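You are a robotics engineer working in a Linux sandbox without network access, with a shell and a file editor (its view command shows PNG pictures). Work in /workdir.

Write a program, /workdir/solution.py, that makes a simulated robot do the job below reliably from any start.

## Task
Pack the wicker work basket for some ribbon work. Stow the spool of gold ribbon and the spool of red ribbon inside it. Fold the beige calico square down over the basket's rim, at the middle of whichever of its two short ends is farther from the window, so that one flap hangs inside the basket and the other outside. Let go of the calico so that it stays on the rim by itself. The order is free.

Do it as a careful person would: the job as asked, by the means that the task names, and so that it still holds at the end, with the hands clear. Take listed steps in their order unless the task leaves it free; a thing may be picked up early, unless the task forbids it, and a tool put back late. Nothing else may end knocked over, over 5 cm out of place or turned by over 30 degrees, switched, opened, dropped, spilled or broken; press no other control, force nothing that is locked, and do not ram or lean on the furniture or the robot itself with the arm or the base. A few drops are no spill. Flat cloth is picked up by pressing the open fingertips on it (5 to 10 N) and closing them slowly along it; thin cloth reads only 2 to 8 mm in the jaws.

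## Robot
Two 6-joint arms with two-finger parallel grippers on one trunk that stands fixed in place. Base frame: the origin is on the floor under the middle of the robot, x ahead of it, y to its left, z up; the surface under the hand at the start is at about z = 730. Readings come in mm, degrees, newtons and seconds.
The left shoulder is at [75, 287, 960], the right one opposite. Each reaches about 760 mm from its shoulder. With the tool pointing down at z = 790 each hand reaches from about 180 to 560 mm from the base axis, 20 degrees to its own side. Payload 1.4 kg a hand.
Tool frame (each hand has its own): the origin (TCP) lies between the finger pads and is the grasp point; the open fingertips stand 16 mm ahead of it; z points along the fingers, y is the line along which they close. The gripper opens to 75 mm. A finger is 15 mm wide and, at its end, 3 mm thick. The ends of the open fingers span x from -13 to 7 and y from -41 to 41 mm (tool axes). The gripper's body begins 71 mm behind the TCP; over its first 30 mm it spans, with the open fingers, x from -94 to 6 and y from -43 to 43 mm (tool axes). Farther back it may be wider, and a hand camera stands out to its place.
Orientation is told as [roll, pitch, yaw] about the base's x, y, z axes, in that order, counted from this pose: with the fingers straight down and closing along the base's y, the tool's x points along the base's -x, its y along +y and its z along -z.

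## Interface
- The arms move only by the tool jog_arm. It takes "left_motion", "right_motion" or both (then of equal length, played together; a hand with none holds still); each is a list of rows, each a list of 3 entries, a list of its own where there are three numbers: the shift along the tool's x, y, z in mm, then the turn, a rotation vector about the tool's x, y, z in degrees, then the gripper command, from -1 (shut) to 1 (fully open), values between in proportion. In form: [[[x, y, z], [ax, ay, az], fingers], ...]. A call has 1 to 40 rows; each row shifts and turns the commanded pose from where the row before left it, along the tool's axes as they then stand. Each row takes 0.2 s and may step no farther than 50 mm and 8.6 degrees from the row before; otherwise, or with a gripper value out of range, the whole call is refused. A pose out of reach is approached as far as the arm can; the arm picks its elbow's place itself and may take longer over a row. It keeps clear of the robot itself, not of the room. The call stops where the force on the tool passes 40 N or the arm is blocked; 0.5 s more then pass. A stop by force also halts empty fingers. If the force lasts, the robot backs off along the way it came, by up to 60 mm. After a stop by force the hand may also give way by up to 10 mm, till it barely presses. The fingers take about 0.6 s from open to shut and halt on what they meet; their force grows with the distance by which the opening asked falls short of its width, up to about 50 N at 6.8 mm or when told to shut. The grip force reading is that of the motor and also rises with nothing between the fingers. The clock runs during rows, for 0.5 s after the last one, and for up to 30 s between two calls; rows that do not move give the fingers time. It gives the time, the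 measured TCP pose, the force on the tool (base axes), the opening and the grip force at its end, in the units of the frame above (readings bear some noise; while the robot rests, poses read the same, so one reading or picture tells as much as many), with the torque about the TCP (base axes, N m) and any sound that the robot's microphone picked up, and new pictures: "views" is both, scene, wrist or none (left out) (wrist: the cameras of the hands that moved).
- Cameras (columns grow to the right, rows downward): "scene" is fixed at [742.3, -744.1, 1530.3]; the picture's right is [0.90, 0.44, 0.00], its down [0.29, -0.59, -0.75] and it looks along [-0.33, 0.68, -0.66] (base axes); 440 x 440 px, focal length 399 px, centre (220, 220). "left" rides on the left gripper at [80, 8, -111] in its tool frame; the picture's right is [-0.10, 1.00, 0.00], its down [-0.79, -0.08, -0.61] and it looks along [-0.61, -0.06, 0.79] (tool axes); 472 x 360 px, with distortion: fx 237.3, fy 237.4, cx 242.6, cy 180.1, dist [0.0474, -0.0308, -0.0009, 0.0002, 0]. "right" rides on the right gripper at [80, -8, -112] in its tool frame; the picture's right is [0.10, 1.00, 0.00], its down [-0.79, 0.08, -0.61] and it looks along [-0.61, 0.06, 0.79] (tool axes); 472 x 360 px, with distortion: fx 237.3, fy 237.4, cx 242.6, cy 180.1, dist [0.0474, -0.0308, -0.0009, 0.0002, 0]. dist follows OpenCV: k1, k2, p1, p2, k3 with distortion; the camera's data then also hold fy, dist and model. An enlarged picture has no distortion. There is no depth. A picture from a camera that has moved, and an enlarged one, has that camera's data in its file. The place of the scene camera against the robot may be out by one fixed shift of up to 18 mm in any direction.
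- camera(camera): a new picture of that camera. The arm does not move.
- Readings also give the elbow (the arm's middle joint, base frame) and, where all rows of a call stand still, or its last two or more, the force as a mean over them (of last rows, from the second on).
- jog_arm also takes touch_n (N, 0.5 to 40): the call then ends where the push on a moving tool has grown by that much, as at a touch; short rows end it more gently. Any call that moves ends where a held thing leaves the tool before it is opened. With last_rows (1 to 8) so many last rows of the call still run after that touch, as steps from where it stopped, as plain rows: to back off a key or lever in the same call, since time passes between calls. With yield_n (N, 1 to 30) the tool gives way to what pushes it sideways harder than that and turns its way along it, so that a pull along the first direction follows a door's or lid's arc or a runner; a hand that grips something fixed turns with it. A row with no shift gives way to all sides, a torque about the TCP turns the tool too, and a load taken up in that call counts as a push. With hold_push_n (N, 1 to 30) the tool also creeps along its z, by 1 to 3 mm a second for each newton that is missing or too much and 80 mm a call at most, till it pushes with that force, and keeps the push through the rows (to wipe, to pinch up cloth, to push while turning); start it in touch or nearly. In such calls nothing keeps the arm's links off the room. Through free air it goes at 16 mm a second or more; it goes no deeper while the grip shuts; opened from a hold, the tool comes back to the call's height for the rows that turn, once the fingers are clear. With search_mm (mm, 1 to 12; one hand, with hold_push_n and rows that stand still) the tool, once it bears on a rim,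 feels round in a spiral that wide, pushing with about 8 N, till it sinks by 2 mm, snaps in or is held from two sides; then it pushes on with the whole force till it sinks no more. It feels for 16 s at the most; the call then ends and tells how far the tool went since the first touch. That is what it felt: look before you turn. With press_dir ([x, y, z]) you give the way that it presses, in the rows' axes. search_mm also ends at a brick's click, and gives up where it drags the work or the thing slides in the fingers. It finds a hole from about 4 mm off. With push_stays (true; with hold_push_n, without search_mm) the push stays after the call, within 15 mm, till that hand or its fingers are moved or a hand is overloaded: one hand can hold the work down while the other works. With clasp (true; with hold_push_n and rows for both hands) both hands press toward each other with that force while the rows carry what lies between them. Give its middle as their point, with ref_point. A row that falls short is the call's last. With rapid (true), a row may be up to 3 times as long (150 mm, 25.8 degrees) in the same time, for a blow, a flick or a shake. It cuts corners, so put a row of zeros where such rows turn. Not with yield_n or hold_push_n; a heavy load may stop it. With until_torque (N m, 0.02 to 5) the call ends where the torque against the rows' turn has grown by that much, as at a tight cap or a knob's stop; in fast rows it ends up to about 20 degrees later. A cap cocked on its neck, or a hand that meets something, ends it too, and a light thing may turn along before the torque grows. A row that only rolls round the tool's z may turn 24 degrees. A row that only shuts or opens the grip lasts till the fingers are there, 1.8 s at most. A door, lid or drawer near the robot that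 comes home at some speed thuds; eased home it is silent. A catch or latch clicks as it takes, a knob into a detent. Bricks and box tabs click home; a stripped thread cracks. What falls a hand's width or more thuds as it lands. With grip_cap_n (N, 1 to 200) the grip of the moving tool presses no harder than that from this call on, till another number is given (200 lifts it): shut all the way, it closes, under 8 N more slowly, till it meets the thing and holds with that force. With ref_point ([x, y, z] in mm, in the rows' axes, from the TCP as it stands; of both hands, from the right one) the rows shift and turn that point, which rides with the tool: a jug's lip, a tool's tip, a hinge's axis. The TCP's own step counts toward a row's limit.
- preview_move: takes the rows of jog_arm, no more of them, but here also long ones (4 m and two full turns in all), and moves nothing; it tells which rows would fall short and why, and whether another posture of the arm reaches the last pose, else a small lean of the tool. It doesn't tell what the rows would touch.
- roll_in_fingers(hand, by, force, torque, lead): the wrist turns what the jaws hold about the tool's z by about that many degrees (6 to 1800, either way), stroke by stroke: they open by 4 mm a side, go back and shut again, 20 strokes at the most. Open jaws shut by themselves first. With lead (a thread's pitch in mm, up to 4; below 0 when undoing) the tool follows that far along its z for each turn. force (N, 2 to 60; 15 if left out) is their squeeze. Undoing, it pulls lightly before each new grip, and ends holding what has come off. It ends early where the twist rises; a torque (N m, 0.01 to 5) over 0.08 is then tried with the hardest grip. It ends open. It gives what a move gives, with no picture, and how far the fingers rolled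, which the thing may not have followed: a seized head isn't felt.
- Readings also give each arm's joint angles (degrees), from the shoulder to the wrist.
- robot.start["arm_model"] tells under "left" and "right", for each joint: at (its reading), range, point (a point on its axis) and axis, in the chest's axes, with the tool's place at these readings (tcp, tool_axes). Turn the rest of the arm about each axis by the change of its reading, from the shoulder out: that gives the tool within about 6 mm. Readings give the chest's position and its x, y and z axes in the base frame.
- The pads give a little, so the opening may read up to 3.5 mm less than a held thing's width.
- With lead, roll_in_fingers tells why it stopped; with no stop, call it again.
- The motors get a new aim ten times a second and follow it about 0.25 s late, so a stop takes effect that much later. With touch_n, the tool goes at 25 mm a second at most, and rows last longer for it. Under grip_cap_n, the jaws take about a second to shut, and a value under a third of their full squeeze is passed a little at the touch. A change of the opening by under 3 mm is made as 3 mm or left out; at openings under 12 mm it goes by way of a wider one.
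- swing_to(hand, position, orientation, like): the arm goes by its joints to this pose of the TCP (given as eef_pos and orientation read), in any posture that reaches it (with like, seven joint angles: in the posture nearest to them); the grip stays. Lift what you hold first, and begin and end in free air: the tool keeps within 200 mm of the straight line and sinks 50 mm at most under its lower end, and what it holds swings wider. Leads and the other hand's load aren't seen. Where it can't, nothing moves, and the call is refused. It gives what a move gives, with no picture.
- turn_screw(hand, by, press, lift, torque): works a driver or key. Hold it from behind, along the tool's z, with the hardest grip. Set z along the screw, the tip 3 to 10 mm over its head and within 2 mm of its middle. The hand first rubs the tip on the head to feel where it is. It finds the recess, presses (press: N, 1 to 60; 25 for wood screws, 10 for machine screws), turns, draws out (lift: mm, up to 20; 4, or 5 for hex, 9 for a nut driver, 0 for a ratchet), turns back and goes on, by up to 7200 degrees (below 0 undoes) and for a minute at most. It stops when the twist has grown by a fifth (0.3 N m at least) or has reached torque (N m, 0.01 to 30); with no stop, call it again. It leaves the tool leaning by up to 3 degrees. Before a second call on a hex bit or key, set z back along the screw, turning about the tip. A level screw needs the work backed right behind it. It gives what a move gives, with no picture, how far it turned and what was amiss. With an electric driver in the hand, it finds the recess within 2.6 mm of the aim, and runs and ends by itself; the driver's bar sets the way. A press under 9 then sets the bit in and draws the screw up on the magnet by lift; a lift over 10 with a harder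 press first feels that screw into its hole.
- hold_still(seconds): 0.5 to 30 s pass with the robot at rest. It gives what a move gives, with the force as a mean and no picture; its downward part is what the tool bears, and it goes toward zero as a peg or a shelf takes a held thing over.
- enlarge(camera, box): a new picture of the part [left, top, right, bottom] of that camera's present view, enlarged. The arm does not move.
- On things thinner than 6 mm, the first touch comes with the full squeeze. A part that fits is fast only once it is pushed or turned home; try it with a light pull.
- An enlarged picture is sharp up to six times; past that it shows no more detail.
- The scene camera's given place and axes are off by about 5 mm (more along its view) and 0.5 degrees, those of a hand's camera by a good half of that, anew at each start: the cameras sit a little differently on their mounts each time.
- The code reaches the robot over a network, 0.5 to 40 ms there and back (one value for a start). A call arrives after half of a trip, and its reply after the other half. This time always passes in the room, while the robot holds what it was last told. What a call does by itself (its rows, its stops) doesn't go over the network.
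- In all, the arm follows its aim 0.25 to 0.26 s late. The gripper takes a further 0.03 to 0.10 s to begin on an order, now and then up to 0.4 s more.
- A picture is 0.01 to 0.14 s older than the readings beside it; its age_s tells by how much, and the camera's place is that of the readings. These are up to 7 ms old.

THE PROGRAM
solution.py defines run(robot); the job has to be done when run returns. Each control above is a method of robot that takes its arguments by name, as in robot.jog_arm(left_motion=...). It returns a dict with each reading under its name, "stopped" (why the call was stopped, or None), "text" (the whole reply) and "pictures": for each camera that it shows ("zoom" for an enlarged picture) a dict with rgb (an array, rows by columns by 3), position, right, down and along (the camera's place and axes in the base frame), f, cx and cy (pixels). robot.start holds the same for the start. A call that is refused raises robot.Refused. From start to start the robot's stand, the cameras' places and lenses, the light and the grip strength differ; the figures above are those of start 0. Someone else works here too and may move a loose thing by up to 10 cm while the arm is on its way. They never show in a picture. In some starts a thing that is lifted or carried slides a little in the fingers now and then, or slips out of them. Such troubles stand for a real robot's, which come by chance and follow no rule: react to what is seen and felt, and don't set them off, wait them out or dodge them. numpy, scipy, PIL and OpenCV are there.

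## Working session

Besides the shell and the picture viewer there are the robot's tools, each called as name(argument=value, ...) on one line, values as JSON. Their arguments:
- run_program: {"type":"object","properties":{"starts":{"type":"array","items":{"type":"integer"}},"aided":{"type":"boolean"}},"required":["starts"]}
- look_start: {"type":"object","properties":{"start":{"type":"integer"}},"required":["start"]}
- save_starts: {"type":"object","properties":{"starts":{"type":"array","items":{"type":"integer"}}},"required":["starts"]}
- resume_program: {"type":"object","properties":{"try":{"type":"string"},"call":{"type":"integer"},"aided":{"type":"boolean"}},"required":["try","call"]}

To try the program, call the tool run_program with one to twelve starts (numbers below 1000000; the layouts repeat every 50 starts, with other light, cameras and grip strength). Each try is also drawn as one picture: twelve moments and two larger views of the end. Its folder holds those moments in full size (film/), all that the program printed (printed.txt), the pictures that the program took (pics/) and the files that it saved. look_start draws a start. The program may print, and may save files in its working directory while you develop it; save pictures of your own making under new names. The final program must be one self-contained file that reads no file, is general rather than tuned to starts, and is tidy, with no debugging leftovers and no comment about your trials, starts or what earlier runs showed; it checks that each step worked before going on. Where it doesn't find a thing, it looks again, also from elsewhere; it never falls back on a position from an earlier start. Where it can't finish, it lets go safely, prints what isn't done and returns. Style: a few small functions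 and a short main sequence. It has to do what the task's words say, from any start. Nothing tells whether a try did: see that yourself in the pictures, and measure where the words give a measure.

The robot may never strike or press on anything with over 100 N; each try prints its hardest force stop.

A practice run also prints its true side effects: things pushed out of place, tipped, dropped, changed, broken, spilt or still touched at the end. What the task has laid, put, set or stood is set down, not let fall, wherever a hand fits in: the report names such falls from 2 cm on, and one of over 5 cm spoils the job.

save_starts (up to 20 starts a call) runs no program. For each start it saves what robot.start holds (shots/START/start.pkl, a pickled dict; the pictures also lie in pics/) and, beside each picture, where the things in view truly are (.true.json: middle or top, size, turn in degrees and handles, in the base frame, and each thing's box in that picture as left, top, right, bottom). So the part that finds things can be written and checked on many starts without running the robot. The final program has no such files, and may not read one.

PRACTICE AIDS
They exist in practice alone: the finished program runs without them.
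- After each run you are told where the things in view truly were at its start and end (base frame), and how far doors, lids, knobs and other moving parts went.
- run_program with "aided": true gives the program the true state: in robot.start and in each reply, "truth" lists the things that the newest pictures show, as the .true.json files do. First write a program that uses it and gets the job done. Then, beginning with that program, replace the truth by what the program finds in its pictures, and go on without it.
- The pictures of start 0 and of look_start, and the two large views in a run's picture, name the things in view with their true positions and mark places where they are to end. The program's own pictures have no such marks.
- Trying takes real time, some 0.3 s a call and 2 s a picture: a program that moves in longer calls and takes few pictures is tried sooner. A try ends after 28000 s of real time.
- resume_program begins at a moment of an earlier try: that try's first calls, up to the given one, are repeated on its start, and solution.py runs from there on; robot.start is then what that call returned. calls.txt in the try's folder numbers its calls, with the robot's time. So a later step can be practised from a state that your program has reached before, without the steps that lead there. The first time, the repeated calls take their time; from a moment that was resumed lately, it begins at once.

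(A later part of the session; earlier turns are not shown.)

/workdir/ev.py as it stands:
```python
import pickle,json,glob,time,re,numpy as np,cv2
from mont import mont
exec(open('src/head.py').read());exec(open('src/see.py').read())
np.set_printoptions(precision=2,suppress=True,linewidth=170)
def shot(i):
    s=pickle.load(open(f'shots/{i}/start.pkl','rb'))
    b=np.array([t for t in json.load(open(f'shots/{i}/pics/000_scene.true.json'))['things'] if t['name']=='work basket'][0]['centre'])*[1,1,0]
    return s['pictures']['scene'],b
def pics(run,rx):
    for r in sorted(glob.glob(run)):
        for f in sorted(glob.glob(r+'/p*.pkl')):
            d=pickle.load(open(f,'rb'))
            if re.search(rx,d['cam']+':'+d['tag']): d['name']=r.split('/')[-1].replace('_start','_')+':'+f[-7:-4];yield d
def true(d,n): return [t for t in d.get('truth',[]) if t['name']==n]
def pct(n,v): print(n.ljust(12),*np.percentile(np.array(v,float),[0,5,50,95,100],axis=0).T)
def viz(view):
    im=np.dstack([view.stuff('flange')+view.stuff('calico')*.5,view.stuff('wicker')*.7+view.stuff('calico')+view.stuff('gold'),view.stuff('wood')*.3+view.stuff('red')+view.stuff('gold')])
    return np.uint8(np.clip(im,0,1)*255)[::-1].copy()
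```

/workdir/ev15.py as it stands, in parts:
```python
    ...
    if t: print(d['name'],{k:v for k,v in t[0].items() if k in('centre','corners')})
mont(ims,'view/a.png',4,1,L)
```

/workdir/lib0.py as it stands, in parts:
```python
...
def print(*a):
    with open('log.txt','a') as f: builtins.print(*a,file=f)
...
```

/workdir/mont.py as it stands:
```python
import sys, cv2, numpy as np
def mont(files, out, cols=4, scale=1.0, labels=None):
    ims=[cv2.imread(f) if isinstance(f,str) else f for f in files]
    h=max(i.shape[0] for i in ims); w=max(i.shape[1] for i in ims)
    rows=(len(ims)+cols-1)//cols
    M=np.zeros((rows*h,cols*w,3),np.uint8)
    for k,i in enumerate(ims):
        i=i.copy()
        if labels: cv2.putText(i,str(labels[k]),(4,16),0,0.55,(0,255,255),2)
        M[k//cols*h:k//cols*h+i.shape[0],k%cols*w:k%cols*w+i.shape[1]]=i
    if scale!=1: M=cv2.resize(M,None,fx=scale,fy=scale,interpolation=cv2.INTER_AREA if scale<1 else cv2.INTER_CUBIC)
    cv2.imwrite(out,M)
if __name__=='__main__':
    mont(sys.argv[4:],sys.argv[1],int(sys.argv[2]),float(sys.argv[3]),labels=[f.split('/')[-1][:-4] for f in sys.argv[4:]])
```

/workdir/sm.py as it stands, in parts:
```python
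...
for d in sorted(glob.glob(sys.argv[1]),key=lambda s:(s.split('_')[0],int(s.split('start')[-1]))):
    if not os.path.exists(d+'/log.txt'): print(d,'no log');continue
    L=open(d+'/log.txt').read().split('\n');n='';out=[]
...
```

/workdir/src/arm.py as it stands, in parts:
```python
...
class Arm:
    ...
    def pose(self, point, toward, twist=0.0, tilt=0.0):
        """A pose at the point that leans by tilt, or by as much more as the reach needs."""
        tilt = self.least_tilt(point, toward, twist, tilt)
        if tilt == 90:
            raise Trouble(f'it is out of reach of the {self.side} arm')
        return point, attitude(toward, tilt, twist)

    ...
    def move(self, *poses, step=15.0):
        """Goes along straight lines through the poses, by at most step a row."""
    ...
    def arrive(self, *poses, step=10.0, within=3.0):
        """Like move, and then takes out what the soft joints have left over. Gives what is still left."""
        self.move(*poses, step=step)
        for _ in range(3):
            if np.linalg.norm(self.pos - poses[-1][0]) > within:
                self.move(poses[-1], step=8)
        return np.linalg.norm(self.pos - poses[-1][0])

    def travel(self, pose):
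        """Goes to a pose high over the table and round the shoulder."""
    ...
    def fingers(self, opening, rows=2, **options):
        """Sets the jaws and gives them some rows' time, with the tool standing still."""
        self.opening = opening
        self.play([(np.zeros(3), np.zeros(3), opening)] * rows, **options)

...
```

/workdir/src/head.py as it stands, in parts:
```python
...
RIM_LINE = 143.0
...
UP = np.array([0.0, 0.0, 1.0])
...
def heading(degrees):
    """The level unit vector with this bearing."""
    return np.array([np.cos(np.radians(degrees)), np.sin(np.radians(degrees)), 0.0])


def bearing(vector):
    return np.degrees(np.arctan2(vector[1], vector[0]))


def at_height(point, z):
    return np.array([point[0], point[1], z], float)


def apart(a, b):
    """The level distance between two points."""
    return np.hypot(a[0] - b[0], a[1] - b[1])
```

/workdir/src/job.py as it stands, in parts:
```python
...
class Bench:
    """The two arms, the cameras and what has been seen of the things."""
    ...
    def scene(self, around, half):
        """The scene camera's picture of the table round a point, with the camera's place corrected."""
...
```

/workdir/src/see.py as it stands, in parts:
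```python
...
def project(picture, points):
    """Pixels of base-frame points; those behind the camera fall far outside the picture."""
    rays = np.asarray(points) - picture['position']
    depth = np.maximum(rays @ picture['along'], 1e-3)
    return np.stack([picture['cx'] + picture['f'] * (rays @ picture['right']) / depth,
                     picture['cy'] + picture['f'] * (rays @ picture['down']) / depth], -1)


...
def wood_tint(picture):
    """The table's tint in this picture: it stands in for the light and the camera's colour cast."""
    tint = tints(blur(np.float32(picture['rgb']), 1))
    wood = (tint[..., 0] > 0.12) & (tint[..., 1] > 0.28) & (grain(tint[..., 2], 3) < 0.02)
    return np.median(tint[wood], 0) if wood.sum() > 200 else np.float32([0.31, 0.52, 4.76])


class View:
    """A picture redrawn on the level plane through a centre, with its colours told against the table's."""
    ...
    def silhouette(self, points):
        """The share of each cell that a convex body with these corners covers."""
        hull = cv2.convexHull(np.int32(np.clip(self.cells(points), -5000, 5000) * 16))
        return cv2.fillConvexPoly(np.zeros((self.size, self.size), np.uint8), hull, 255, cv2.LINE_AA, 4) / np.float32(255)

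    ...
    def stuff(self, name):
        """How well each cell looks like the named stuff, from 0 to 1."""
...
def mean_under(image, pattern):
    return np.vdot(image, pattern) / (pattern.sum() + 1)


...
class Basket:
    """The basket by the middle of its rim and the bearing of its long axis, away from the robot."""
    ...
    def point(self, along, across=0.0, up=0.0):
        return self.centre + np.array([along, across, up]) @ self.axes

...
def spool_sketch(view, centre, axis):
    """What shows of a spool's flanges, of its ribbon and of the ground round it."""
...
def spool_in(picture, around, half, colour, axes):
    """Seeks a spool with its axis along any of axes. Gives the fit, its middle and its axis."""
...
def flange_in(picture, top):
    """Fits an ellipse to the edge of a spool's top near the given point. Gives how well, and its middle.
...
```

```bash
cd /workdir && cat > ev16.py <<'E'
from ev import *
import sys
done=set()
for d in pics('runs/0[12][890]_*','scene:.*find_spool<(stow|surv)|:.*sight_spool'):
    p=d['pic'];st=d['name'].split(':')[0].split('_')[1]
    sp=[np.array(t['centre']) for t in true(d,'ribbon spool') if t['centre'][2]<770]
    if len(sp)<1: continue
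    c=max(sp,key=lambda c:c[1])
    if c[1]<-95 or (len(sp)<2 and d['cam']=='scene'): continue
    if d['cam']!='scene' and apart(p['position']+150*heading(bearing(p['along'])),c)>50: continue
    if (st,d['cam']) in done: continue
    f,m,_=spool_in(p,c,140,'red',[UP]);fit,top=flange_in(p,at_height(m,800))
    if d['cam']=='scene' and p['f']<1000: continue
    done.add((st,d['cam']))
    ray=top-p['position'];t2=top+ray*(800-top[2])/ray[2]
    v=View(p,t2,50,1);r=np.linalg.norm(v.points-v.centre,axis=-1);g=np.median(v.tint[(r>20)&(r<28)],0)
    v=View(p,m,140);fl,rb,gr=spool_sketch(v,v.centre,UP);grey,w=v.stuff('flange'),v.stuff('red')
    if f<0.62: print(d['name'],d['cam'][0],'%.2f %.2f'%(f,fit),'grey',g,'rib',np.median(v.tint[rb>.9],0),'wood',wood_tint(p),'| %.2f %.2f %.2f'%(mean_under(grey,fl),mean_under(w,rb),1-mean_under(np.maximum(grey,w),gr)))
print(len(done))
E
python3 ev16.py
```

```text
018_11:048 r 0.51 0.79 grey [-0.31 -0.44  0.29] rib [ 0.66  0.03 -1.26] wood [0.31 0.46 4.8 ] | 0.65 0.68 1.00
018_12:046 r 0.48 0.72 grey [-0.33 -0.5   0.47] rib [ 0.6  -0.08 -0.85] wood [0.32 0.52 4.71] | 0.62 0.62 0.98
018_14:043 r 0.54 0.67 grey [-0.33 -0.49  0.47] rib [ 0.58 -0.08 -0.95] wood [0.29 0.51 4.61] | 0.68 0.67 0.98
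018_15:074 l 0.61 0.70 grey [-0.29 -0.45  0.39] rib [ 0.63 -0.04 -1.23] wood [0.33 0.5  4.87] | 0.76 0.71 0.97
018_3:059 l 0.50 0.64 grey [-0.35 -0.51  0.45] rib [ 0.54 -0.14 -0.93] wood [0.29 0.52 4.72] | 0.98 0.82 0.64
018_5:045 r 0.58 0.76 grey [-0.32 -0.46  0.3 ] rib [ 0.68  0.02 -1.29] wood [0.31 0.48 4.73] | 0.70 0.74 1.00
019_15:042 r 0.55 0.79 grey [-0.34 -0.49  0.23] rib [ 0.59 -0.07 -1.08] wood [0.35 0.52 4.75] | 0.68 0.74 1.00
020_22:042 r 0.62 0.83 grey [-0.31 -0.46  0.15] rib [ 0.61 -0.01 -1.25] wood [0.29 0.5  4.83] | 0.86 0.53 1.00
020_23:057 l 0.25 0.67 grey [-0.25 -0.36  0.27] rib [ 0.65  0.06 -1.38] wood [0.24 0.33 5.06] | 0.32 0.64 1.00
23
```

```bash
cd /workdir && cat > ev17.py <<'E'
from ev import *
import sys
ims=[];L=[]
for d in pics(sys.argv[1],'left:.*calico_hangs'):
    b=true(d,'work basket')
    if not b: continue
    key=d['name'].split(':')[0]
    if key in L: continue
    L.append(key)
    log=open('runs/'+key.replace('_','_start')+'/log.txt').read();i=log.index('pic %d left'%int(d['name'][-3:]))
    m=re.findall(r"basket_in \[\] \[[\d.]+, \[([-\d.]+), ([-\d.]+), 820.0\], \(.*?'yaw', ([-\d.]+)\)",log[:i])[-1]
    basket=Basket([float(m[0]),float(m[1])],float(m[2]));p=d['pic']
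    view=View(p,basket.point(-RIM_LINE),200,scale=1.5);cloth=view.stuff('cloth');im=p['rgb'][:,:,::-1].copy()
    def covered(along,up,hw):
        patch=[basket.point(a,c,z) for a,z in zip(along,up) for c in(-hw,hw)]
        cv2.polylines(im,[np.int32(project(p,patch))[[0,1,3,2]]],True,(0,255,0))
        return mean_under(cloth,view.silhouette(patch))
    r=covered((-150,-150),(-8,-38),45),covered((-200,-230),(-90,-90),60)
    print(key,'%.2f %.2f'%r,end=' | ')
    if r[0]<.8 or r[1]>.3: ims+=[im[::-1,::-1][120:,80:400].copy(),cv2.resize(np.uint8(np.dstack([cloth]*3)*255),(237,237))]
mont(ims,'view/a.png',6,.7,['']*len(ims))
E
python3 ev17.py 'runs/0[12][890]_*'
```

```text
018_11 0.84 0.20 | 018_12 1.00 0.10 | 018_13 0.86 0.05 | 018_14 1.00 0.04 | 018_15 0.49 0.20 | 018_16 0.57 0.26 | 018_18 0.84 0.36 | 018_2 0.00 0.98 | 018_3 0.08 1.00 | 018_5 1.00 0.13 | 019_12 0.99 0.13 | 019_15 0.59 0.15 | 019_16 1.00 0.21 | 019_17 1.00 0.27 | 019_19 0.81 0.05 | 019_2 0.76 0.35 | 019_20 0.93 0.21 | 019_3 0.99 0.09 | 020_15 1.00 0.17 | 020_19 0.85 0.05 | 020_2 0.64 0.36 | 020_21 0.96 0.27 | 020_22 1.00 0.25 | 020_23 0.88 0.07 | 020_24 0.23 0.15 | 020_3 0.93 0.09 | 
```

View /workdir/view/a.png

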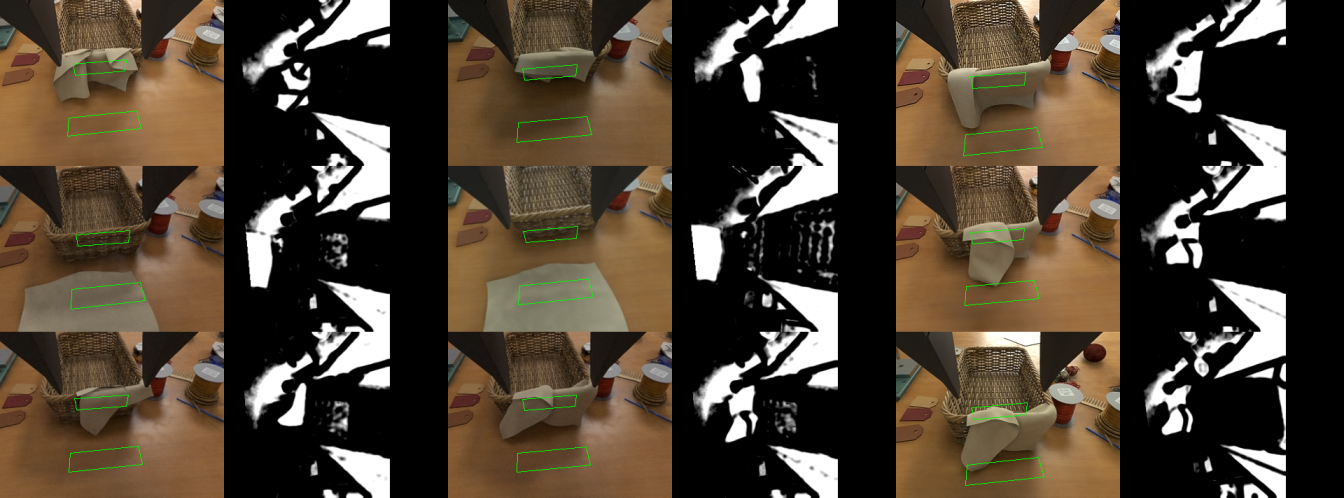

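```bash
cd /workdir && cat src/dev0.py | head -5; head -20 src/exp_pinch.py; grep -nE 'pinch_calico|fold_over|calico_edge|basket_in' runs/020_start24/log.txt | head -18 | cut -c1-150; sed -n '28,40p' runs/020_start24/calls.txt | cut -c1-100
```

```text
# ================= dev harness
import pickle, builtins
def log(*a):
    with open('log.txt','a') as f: builtins.print(*a,file=f)

def truth(robot,name):
    r=robot.r.camera(camera='scene') if hasattr(robot,'r') else robot.camera(camera='scene')
    return [t for t in r['truth'] if t['name']==name]
def trial(robot,L,op,tilt,push,mode,home):
    t=(truth(robot,'calico square') or [None])[0]
    if t is None: log('no calico');return
    c=np.array(t['own_corners']);far=c[np.argsort(c[:,0])[2:]].mean(0)
    p=at_height(far+[10-8-op/2,0,0],TABLE+18)
    P=lambda z:(p+z*UP,attitude(0,tilt,-90))
    L.opening=op
    L.arrive(P(22),step=20,within=4);L.move(P(2),step=8);L.fingers(op,7,hold_push_n=push);x=L.pos.copy();r0=L.state['left_orientation'][0]
    n=int(op/3.1);ops=np.linspace(op,0,n+1)[1:]
    ax=L.axes.T@heading(-90)
    tl=np.zeros(n)
    if mode=='rock': tl=np.diff(np.interp(np.r_[op,ops],[0,16,op],[-8,-15,0]))
    if mode=='wig': tl=np.diff(np.r_[0,4*np.sin(np.arange(1,n+1)*np.pi/3)])
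    if mode=='fast': ops=ops[2::3];ops[-1]=0;tl=tl[:len(ops)]
    L.opening=0;L.play([(np.zeros(3),d*ax,o) for d,o in zip(tl,ops)]+[(np.zeros(3),np.zeros(3),0)],hold_push_n=push)
    w=L.width;dx=L.pos-x;r1=L.state['left_orientation'][0]
28:      = basket_in [] [0.838, [719.0, 63.4, 820.0], (718, 63, 'yaw', -1.4)]
30:      = basket_in [] [0.933, [719.1, 63.7, 820.0], (719, 63, 'yaw', -1.6)]
35:21    pic 12 scene scene<search<hover_over_calico<pinch_calico<g
37:22    pic 13 scene scene<search<hover_over_calico<pinch_calico<g
39:23    pic 14 scene scene<bare_share<_bs2<hover_over_calico<pinch_calico
41:24 move<travel<hover_over_calico<pinch_calico l t 26.7 n 16 [474.2, 109.6, 880.8] [-0.1, -0.3, -91.1] F [-1.0, 0.7, 1.4] w 74.9 0.1 q [29, 50, 0, 5
42:25 move<arrive<hover_over_calico<pinch_calico l t 28.9 n 8 [473.9, 105.9, 767.2] [-6.1, 0.7, -91.5] F [-2.1, 0.9, 1.4] w 74.9 0.0 q [29, 64, 0, 55,
43:26    pic 15 left picture<hover_over_calico<pinch_calico<g<hang_calico
44:      = calico_edge_in [] 45
45:27    pic 16 scene scene<bare_share<_bs2<hover_over_calico<pinch_calico
47:28 move<pinch_calico<g<hang_calico l t 30.0 n 3 [476.9, 103.9, 749.1] [-5.7, -0.3, -91.9] F [6.9, -5.6, -0.2] w 74.9 0.1 q [29, 65, 0, 56, 62, 87, 
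48:29 fingers<pinch_calico<g<hang_calico l t 31.9 n 7 [479.0, 103.8, 745.7] [-4.9, -0.4, -92.1] F [3.0, -2.2, 6.5] w 74.9 0.1 q [29, 65, 0, 57, 61, 87
49:30 pinch_calico<g<hang_calico<attempt l t 42.5 n 23 [482.9, 103.7, 744.8] [-3.7, -0.1, -91.9] F [2.1, -2.0, 11.8] w 4.5 18.4 q [29, 65, 0, 57, 60, 
50:31    pic 17 scene scene<pinch_calico<g<hang_calico<attempt
52:32 move<pinch_calico<g<hang_calico l t 43.8 n 4 [470.4, 108.5, 751.4] [-6.9, 0.6, -91.9] F [2.7, -2.9, -1.8] w 2.6 6.9 q [29, 65, 0, 57, 64, 87, -6
53:      = pinch_calico [] 123.014
54:33 move<fold_over_rim<hang_calico<attempt l t 46.1 n 9 [483.6, 72.4, 875.4] [9.3, -0.7, -91.8] F [0.7, 0.6, -1.7] w 1.9 56.4 q [34, 48, 0, 61, 62, 
55:34    pic 18 scene scene<bare_share<_bs2<check_basket<fold_over_rim
28 30.0 s jog_arm
29 31.9 s jog_arm
30 42.5 s jog_arm
31 42.5 s enlarge
32 43.8 s jog_arm
33 46.1 s jog_arm
34 46.1 s enlarge
35 48.5 s jog_arm
36 50.0 s jog_arm
37 52.1 s jog_arm
38 53.2 s jog_arm
39 55.5 s jog_arm
40 56.5 s jog_arm
```

```bash
cd /workdir && cat > src/exp_fold.py <<'E'

def run(robot):
    first=robot.camera(camera='scene');tb=[t for t in first['truth'] if t['name']=='work basket'][0]['centre']
    robot.start['pictures']=dict(first['pictures'],left=robot.camera(camera='left')['pictures']['left'])
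    bench=Bench(robot);arm=bench.left;arm.opening=0
    c=[t for t in first['truth'] if t['name']=='calico square'][0]
    basket=bench.basket=Basket(np.array(tb)+[*OFF,0],0);k=[0]
    def snap():
        p=bench.scene(np.array(tb)+[-170,10,60],170);k[0]+=1
        r=robot.camera(camera='left');t=[t for t in r['truth'] if t['name']=='calico square']
        cv2.imwrite(f's{k[0]:02d}.png',np.hstack([cv2.resize(p['rgb'],(400,360)),cv2.resize(r['pictures']['left']['rgb'],(472,360))])[:,:,::-1])
        if t: print(k[0],np.int32(arm.pos),t[0]['centre'],np.int32(t[0]['own_corners']).tolist())
    def tips_at(inward,up,side=0):
        tips=basket.point(inward-RIM_LINE,side,up)
        axes=arm.pose(tips+10*UP,basket.yaw,-90,10)[1]
        return arm.pose(tips-16*axes[:,2],basket.yaw,-90,10)
    VARIANT(arm,tips_at,snap)
    arm.fingers(20)
    arm.move(tips_at(50,15),tips_at(40,80),step=12)
    arm.travel(arm.pose(basket.point(-RIM_LINE-90,0,100),basket.yaw,0,12));snap()
def v0(arm,tips_at,snap,radius=42):
    snap();arm.move((arm.pos+70*UP,arm.axes));snap()
    arm.move(tips_at(-90,40));snap()
    arm.move(tips_at(-45,radius+17));snap();arm.move(tips_at(0,radius+24));snap();arm.move(tips_at(radius/2,radius+24))
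    arc=[tips_at(radius*np.sin(a),radius*np.cos(a)) for a in np.radians([37,*np.linspace(60,115,4)])]
    arm.arrive(arc[0],within=5);snap();arm.arrive(*arc[1:],within=5);snap()
E
cat > xb.sh <<'E'
cd /workdir && cat src/head.py src/arm.py src/see.py src/job.py src/exp_fold.py > solution.py && echo "$1" >> solution.py
E
cat > xs.py <<'E'
import sys,glob,cv2,numpy as np
from mont import mont
fs=[f for g in sys.argv[3:] for f in sorted(glob.glob(g))]
ims=[cv2.imread(f) for f in fs];ims=[np.uint8(255*np.clip(im/np.percentile(im,99.5),0,1)**.8) for im in ims]
mont(ims,'view/a.png',int(sys.argv[1]),float(sys.argv[2]),[f.split('/')[1].replace('_start','_')+' '+f[-6:-4] for f in fs])
E
bash xb.sh 'OFF=(10,3);VARIANT=v0'
```

```text
(no output)
```

resume_program(try="020_start24", call=30, aided=true)

```text
start 24: the program ran to its end; ended at 60 s after 28 calls; force stops 0; side effects: none; picture: runs/021_start24/film.png
truly, at the start (base frame, mm): ribbon spool middle [606.0, -193.0, 765.0], turned 32.0 degrees; work basket middle [705.0, 60.0, 775.0], turned 0.0 degrees; ribbon spool middle [640.0, -85.0, 765.0], turned -90.0 degrees; calico square middle [410.0, 101.0, 731.0], its own corners [[304.0, 201.0, 731.0], [306.0, 7.0, 732.0], [503.0, 8.0, 733.0], [501.0, 201.0, 732.0]], 100% lying open; woven pouch middle [393.0, -447.0, 747.0]; dotted lining middle [365.0, -578.0, 733.0], its own corners [[267.0, -512.0, 733.0], [368.0, -690.0, 734.0], [453.0, -621.0, 736.0], [373.0, -489.0, 746.0]], 100% lying open; gold strap end middle [370.0, -338.0, 732.0]; gold strap middle [484.0, -352.0, 760.0]; woven pouch middle [465.0, -326.0, 748.0]; flowered ribbon end middle [551.0, -517.0, 734.0]
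truly, at the end (base frame, mm): ribbon spool middle [606.0, -193.0, 765.0], turned 32.0 degrees; work basket middle [705.0, 60.0, 775.0], turned 0.0 degrees; ribbon spool middle [640.0, -85.0, 765.0], turned -90.0 degrees; calico square middle [564.0, 49.0, 791.0], its own corners [[516.0, 122.0, 731.0], [541.0, -13.0, 731.0], [594.0, -22.0, 765.0], [537.0, 104.0, 810.0]], 26% lying open; crochet hook middle [560.0, -166.0, 732.0], turned -90.0 degrees; leather tag middle [605.0, 244.0, 731.0], turned -82.0 degrees; dotted lining middle [365.0, -578.0, 733.0], its own corners [[267.0, -512.0, 733.0], [368.0, -690.0, 734.0], [453.0, -621.0, 736.0], [373.0, -489.0, 746.0]], 100% lying open; leather tag middle [657.0, 240.0, 731.0], turned -91.0 degrees; gold ribbon middle [527.0, -208.0, 731.0]; woven pouch middle [393.0, -447.0, 747.0]; leather tag middle [699.0, 236.0, 731.0], turned -100.0 degrees; yarn strand middle [756.0, -90.0, 731.0]; weaving comb middle [676.0, -198.0, 732.0], turned -90.0 degrees; mustard-yellow yarn hank middle [770.0, -101.0, 737.0], turned -90.0 degrees; rust-red yarn hank middle [745.0, -150.0, 739.0]; gold strap end middle [370.0, -338.0, 732.0]
truly, parts that move: iron heat dial turns from 0 (shut) to 270 (open) degrees: 0 at the start, 0 to 0 on the way, 0 at the end
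1 [482 103 744] [438.0, 102.0, 735.0] [[341, 198, 731], [342, 11, 732], [521, 26, 732], [516, 184, 731]]
2 [471 107 773] [429.0, 104.0, 744.0] [[333, 203, 731], [340, 8, 732], [489, 32, 731], [513, 166, 733]]
3 [478  65 872] [472.0, 53.0, 815.0] [[445, 145, 731], [460, -30, 731], [478, -15, 835], [525, 56, 828]]
4 [520  58 907] [510.0, 37.0, 847.0] [[508, 67, 736], [511, -28, 759], [500, -10, 865], [485, 69, 836]]
5 [566  62 906] [547.0, 44.0, 849.0] [[527, 108, 747], [546, -27, 763], [552, -14, 868], [531, 88, 837]]
6 [588  66 865] [560.0, 52.0, 815.0] [[521, 134, 730], [549, -15, 730], [584, -13, 831], [545, 97, 799]]
7 [603  62 817] [566.0, 49.0, 802.0] [[520, 118, 731], [540, -7, 730], [621, -14, 794], [535, 97, 808]]
8 [482  59 921] [564.0, 49.0, 791.0] [[516, 122, 731], [541, -13, 731], [594, -22, 765], [537, 104, 810]]
```

```bash
cd /workdir && python3 xs.py 2 0.72 'runs/021_start24/s0*.png'
```

```text
(no output)
```

View /workdir/view/a.png

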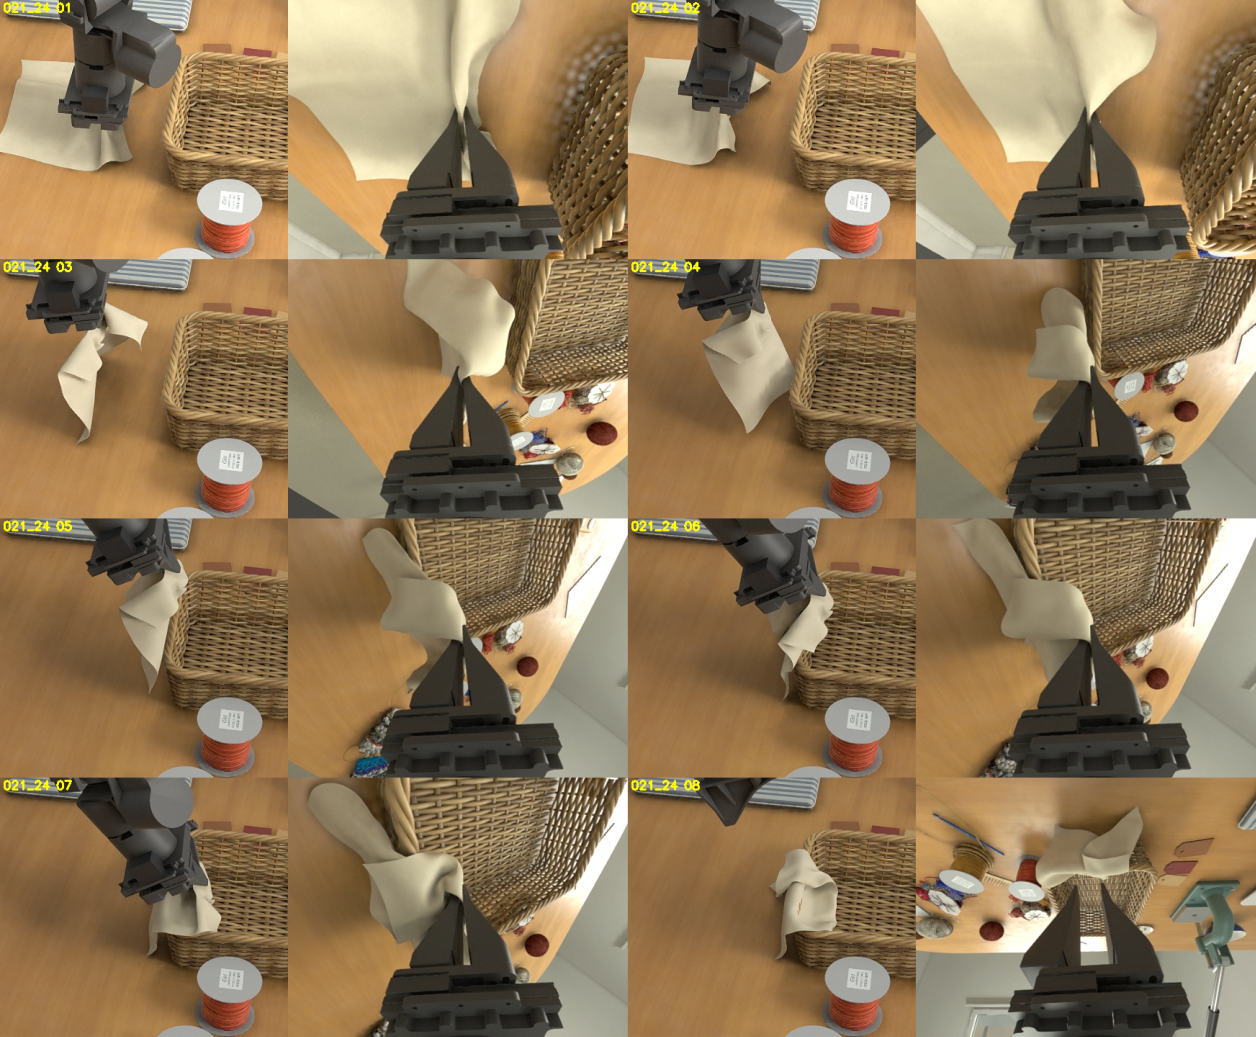

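```bash
cd /workdir && cat >> src/exp_fold.py <<'E'
def v1(arm,tips_at,snap,radius=42,high=32):
    arm.move((arm.pos+70*UP,arm.axes))
    arm.move(tips_at(-65,high-25));snap()
    arm.move(tips_at(-25,high));snap();arm.move(tips_at(10,high+3));snap()
    a0=np.degrees(np.arccos(high/radius)) if high<radius*.8 else 37
    arc=[tips_at(radius*np.sin(a),radius*np.cos(a)) for a in np.radians(np.linspace(a0,115,5))]
    arm.arrive(arc[0],within=5);snap();arm.arrive(*arc[1:],within=5);snap()
E
bash xb.sh 'OFF=(10,3);VARIANT=v1'
```

```text
(no output)
```

resume_program(try="020_start24", call=30, aided=true)

```text
start 24: the program ran to its end; ended at 59 s after 24 calls; force stops 0; side effects: none; picture: runs/022_start24/film.png
truly, at the start (base frame, mm): ribbon spool middle [606.0, -193.0, 765.0], turned 32.0 degrees; work basket middle [705.0, 60.0, 775.0], turned 0.0 degrees; ribbon spool middle [640.0, -85.0, 765.0], turned -90.0 degrees; calico square middle [410.0, 101.0, 731.0], its own corners [[304.0, 201.0, 731.0], [306.0, 7.0, 732.0], [503.0, 8.0, 733.0], [501.0, 201.0, 732.0]], 100% lying open; woven pouch middle [393.0, -447.0, 747.0]; dotted lining middle [365.0, -578.0, 733.0], its own corners [[267.0, -512.0, 733.0], [368.0, -690.0, 734.0], [453.0, -621.0, 736.0], [373.0, -489.0, 746.0]], 100% lying open; gold strap end middle [370.0, -338.0, 732.0]; gold strap middle [484.0, -352.0, 760.0]; woven pouch middle [465.0, -326.0, 748.0]; flowered ribbon end middle [551.0, -517.0, 734.0]
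truly, at the end (base frame, mm): ribbon spool middle [606.0, -193.0, 765.0], turned 32.0 degrees; work basket middle [705.0, 60.0, 775.0], turned 0.0 degrees; ribbon spool middle [640.0, -85.0, 765.0], turned -90.0 degrees; calico square middle [564.0, 56.0, 785.0], its own corners [[529.0, 148.0, 731.0], [562.0, -26.0, 731.0], [583.0, -12.0, 742.0], [541.0, 119.0, 817.0]], 23% lying open; crochet hook middle [560.0, -166.0, 732.0], turned -90.0 degrees; leather tag middle [605.0, 244.0, 731.0], turned -82.0 degrees; dotted lining middle [365.0, -578.0, 733.0], its own corners [[267.0, -512.0, 733.0], [368.0, -690.0, 734.0], [453.0, -621.0, 736.0], [373.0, -489.0, 746.0]], 100% lying open; leather tag middle [657.0, 240.0, 731.0], turned -91.0 degrees; gold ribbon middle [527.0, -208.0, 731.0]; woven pouch middle [393.0, -447.0, 747.0]; leather tag middle [699.0, 236.0, 731.0], turned -100.0 degrees; yarn strand middle [756.0, -90.0, 731.0]; weaving comb middle [676.0, -198.0, 732.0], turned -90.0 degrees; mustard-yellow yarn hank middle [770.0, -101.0, 737.0], turned -90.0 degrees; rust-red yarn hank middle [745.0, -150.0, 739.0]; gold strap end middle [370.0, -338.0, 732.0]
1 [503  65 841] [489.0, 60.0, 790.0] [[432, 162, 731], [444, -33, 732], [509, -16, 809], [552, 85, 797]]
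2 [539  62 866] [524.0, 51.0, 808.0] [[485, 142, 731], [539, -37, 731], [528, -10, 826], [505, 97, 798]]
3 [575  57 880] [554.0, 44.0, 826.0] [[541, 134, 732], [552, -33, 739], [562, -23, 848], [542, 84, 810]]
4 [591  63 864] [561.0, 52.0, 816.0] [[545, 151, 735], [557, -21, 731], [581, -19, 833], [544, 92, 798]]
5 [602  64 816] [567.0, 54.0, 802.0] [[539, 153, 737], [544, -16, 732], [625, -7, 794], [536, 101, 815]]
6 [482  60 923] [564.0, 56.0, 785.0] [[529, 148, 731], [562, -26, 731], [583, -12, 742], [541, 119, 817]]
```

```bash
cd /workdir && python3 xs.py 2 0.6 'runs/022_start24/s0*.png'
```

```text
(no output)
```

View /workdir/view/a.png

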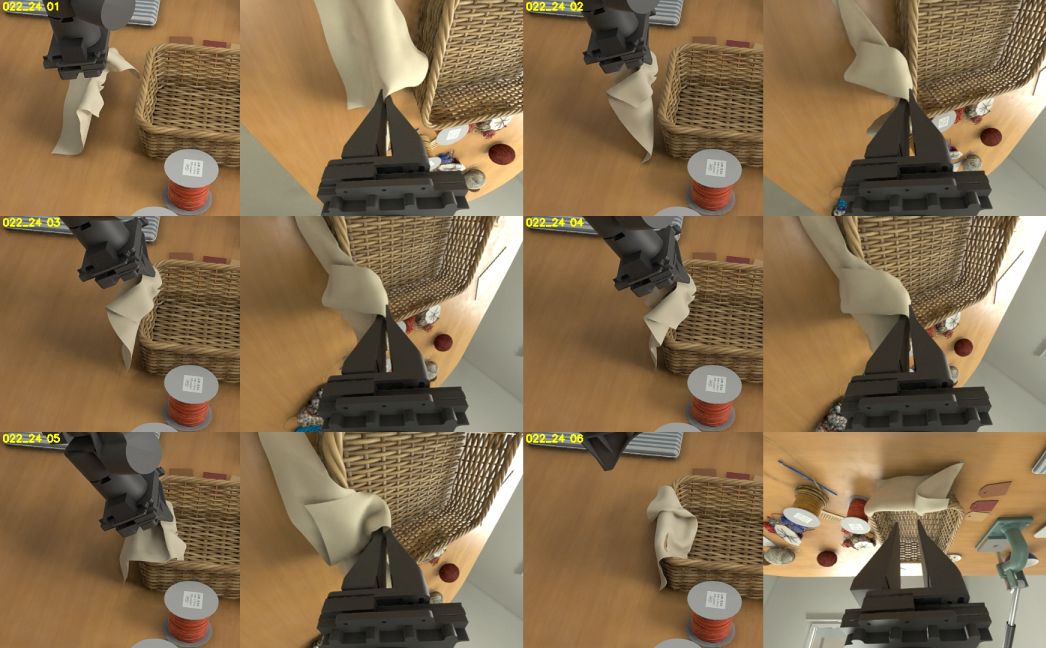

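```bash
cd /workdir && for s in 22 2; do grep -E 'plan_place|pick_spool \[|<place_spool.* t |flange_in|place_for' runs/020_start$s/log.txt | sed -E 's/<(g|stow_spool|attempt)//g; s/ q \[.*\] / /' | awk '/= pick_spool/{n++} n==('$s'==22?1:2)' | grep -v 'park' | head -13 | cut -c1-150; echo; done
```

```text
      = pick_spool ['gold'] [('right', 16, 32, 0, True), [-1.4, -17.3, -1.1]]
      = plan_place ['gold'] [('right', 61, 36, 0, True), [510.3, 96.1, 774.0]]
91 move<arrive<place_spool r t 136.3 n 14 [507.3, 69.7, 924.5] [-1.7, -38.6, 62.0] F [4.3, 2.7, 1.4] w 67.7 10.1  
92 move<arrive<place_spool r t 137.2 n 2 [505.3, 72.5, 910.2] [-0.2, -37.9, 61.7] F [-10.7, -7.3, -2.9] w 67.7 9.4  
94 move<arrive<place_spool r t 139.4 n 8 [509.0, 76.9, 828.2] [0.5, -36.8, 61.3] F [3.2, 2.1, 0.8] w 67.7 10.5  
95 move<arrive<place_spool r t 140.2 n 1 [507.1, 76.1, 821.9] [0.2, -35.8, 61.4] F [-2.1, -1.3, 0.1] w 67.7 10.0  
96 move<arrive<place_spool r t 141.7 n 5 [510.3, 80.3, 801.5] [-0.7, -37.0, 61.9] F [1.8, 0.8, 2.2] w 67.7 10.0  
97 move<arrive<place_spool r t 142.9 n 1 [511.4, 80.6, 800.1] [-1.0, -37.2, 62.1] F [4.0, 2.7, 2.3] w 67.3 15.3  
98 move<arrive<place_spool r t 143.7 n 1 [511.8, 80.1, 799.9] [-1.0, -37.3, 61.9] F [8.1, 5.5, 2.9] w 67.3 15.8  
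99 move<arrive<place_spool r t 144.4 n 1 [512.4, 79.0, 799.9] [-0.9, -37.2, 61.8] F [5.2, 3.8, 3.0] w 67.3 15.9  
100 fingers<place_spool r t 145.7 n 3 [511.0, 80.4, 799.8] [-0.7, -37.2, 61.9] F [2.7, 1.9, 3.0] w 75.1 0.1  
101 move<place_spool r t 148.2 n 10 [474.4, 24.1, 854.7] [2.5, -31.0, 59.1] F [2.9, 2.5, -1.3] w 75.1 0.1  
      = flange_in [] [0.786, [498.1, 59.6, 810.7]]

      = pick_spool ['red'] [('right', 21, 32, 0, True), [0.4, -7.8, -7.0]]
      = plan_place ['red'] [('right', 57, 32, 0, True), [533.6, 51.2, 774.0]]
111 move<arrive<place_spool r t 152.4 n 8 [532.2, 32.6, 919.7] [-1.4, -38.0, 56.5] F [-10.0, -6.2, -2.7] w 67.2 13.7  
112 move<arrive<place_spool r t 153.3 n 2 [529.6, 36.2, 906.5] [0.0, -37.0, 56.7] F [-0.2, -0.9, 0.2] w 67.2 13.8  
114 move<arrive<place_spool r t 155.5 n 8 [531.6, 41.3, 818.2] [0.6, -32.2, 56.6] F [-7.1, -5.4, -0.2] w 66.9 12.9  
115 move<arrive<place_spool r t 157.0 n 5 [537.2, 43.9, 796.4] [-0.7, -32.8, 56.9] F [-3.3, -2.1, 1.1] w 66.9 12.8  
116 move<arrive<place_spool r t 157.9 n 2 [538.6, 45.3, 796.2] [-1.1, -34.0, 57.2] F [8.4, 5.2, 3.4] w 66.9 12.9  
117 move<arrive<place_spool r t 158.8 n 2 [536.4, 43.0, 795.8] [-0.7, -33.2, 56.9] F [-2.5, -1.6, 4.3] w 66.9 12.8  
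118 move<arrive<place_spool r t 159.7 n 2 [535.9, 43.0, 795.4] [-0.5, -33.1, 56.9] F [-3.5, -1.9, 3.2] w 66.9 12.8  
119 fingers<place_spool r t 161.0 n 3 [535.1, 43.1, 795.4] [-0.3, -33.0, 56.7] F [-1.6, -0.6, 3.6] w 75.0 0.1  
120 move<place_spool r t 163.6 n 10 [493.8, -6.1, 845.4] [2.2, -27.2, 55.4] F [3.9, 3.0, -0.2] w 75.0 0.1  
      = flange_in [] [0.674, [531.1, 45.8, 805.6]]
```

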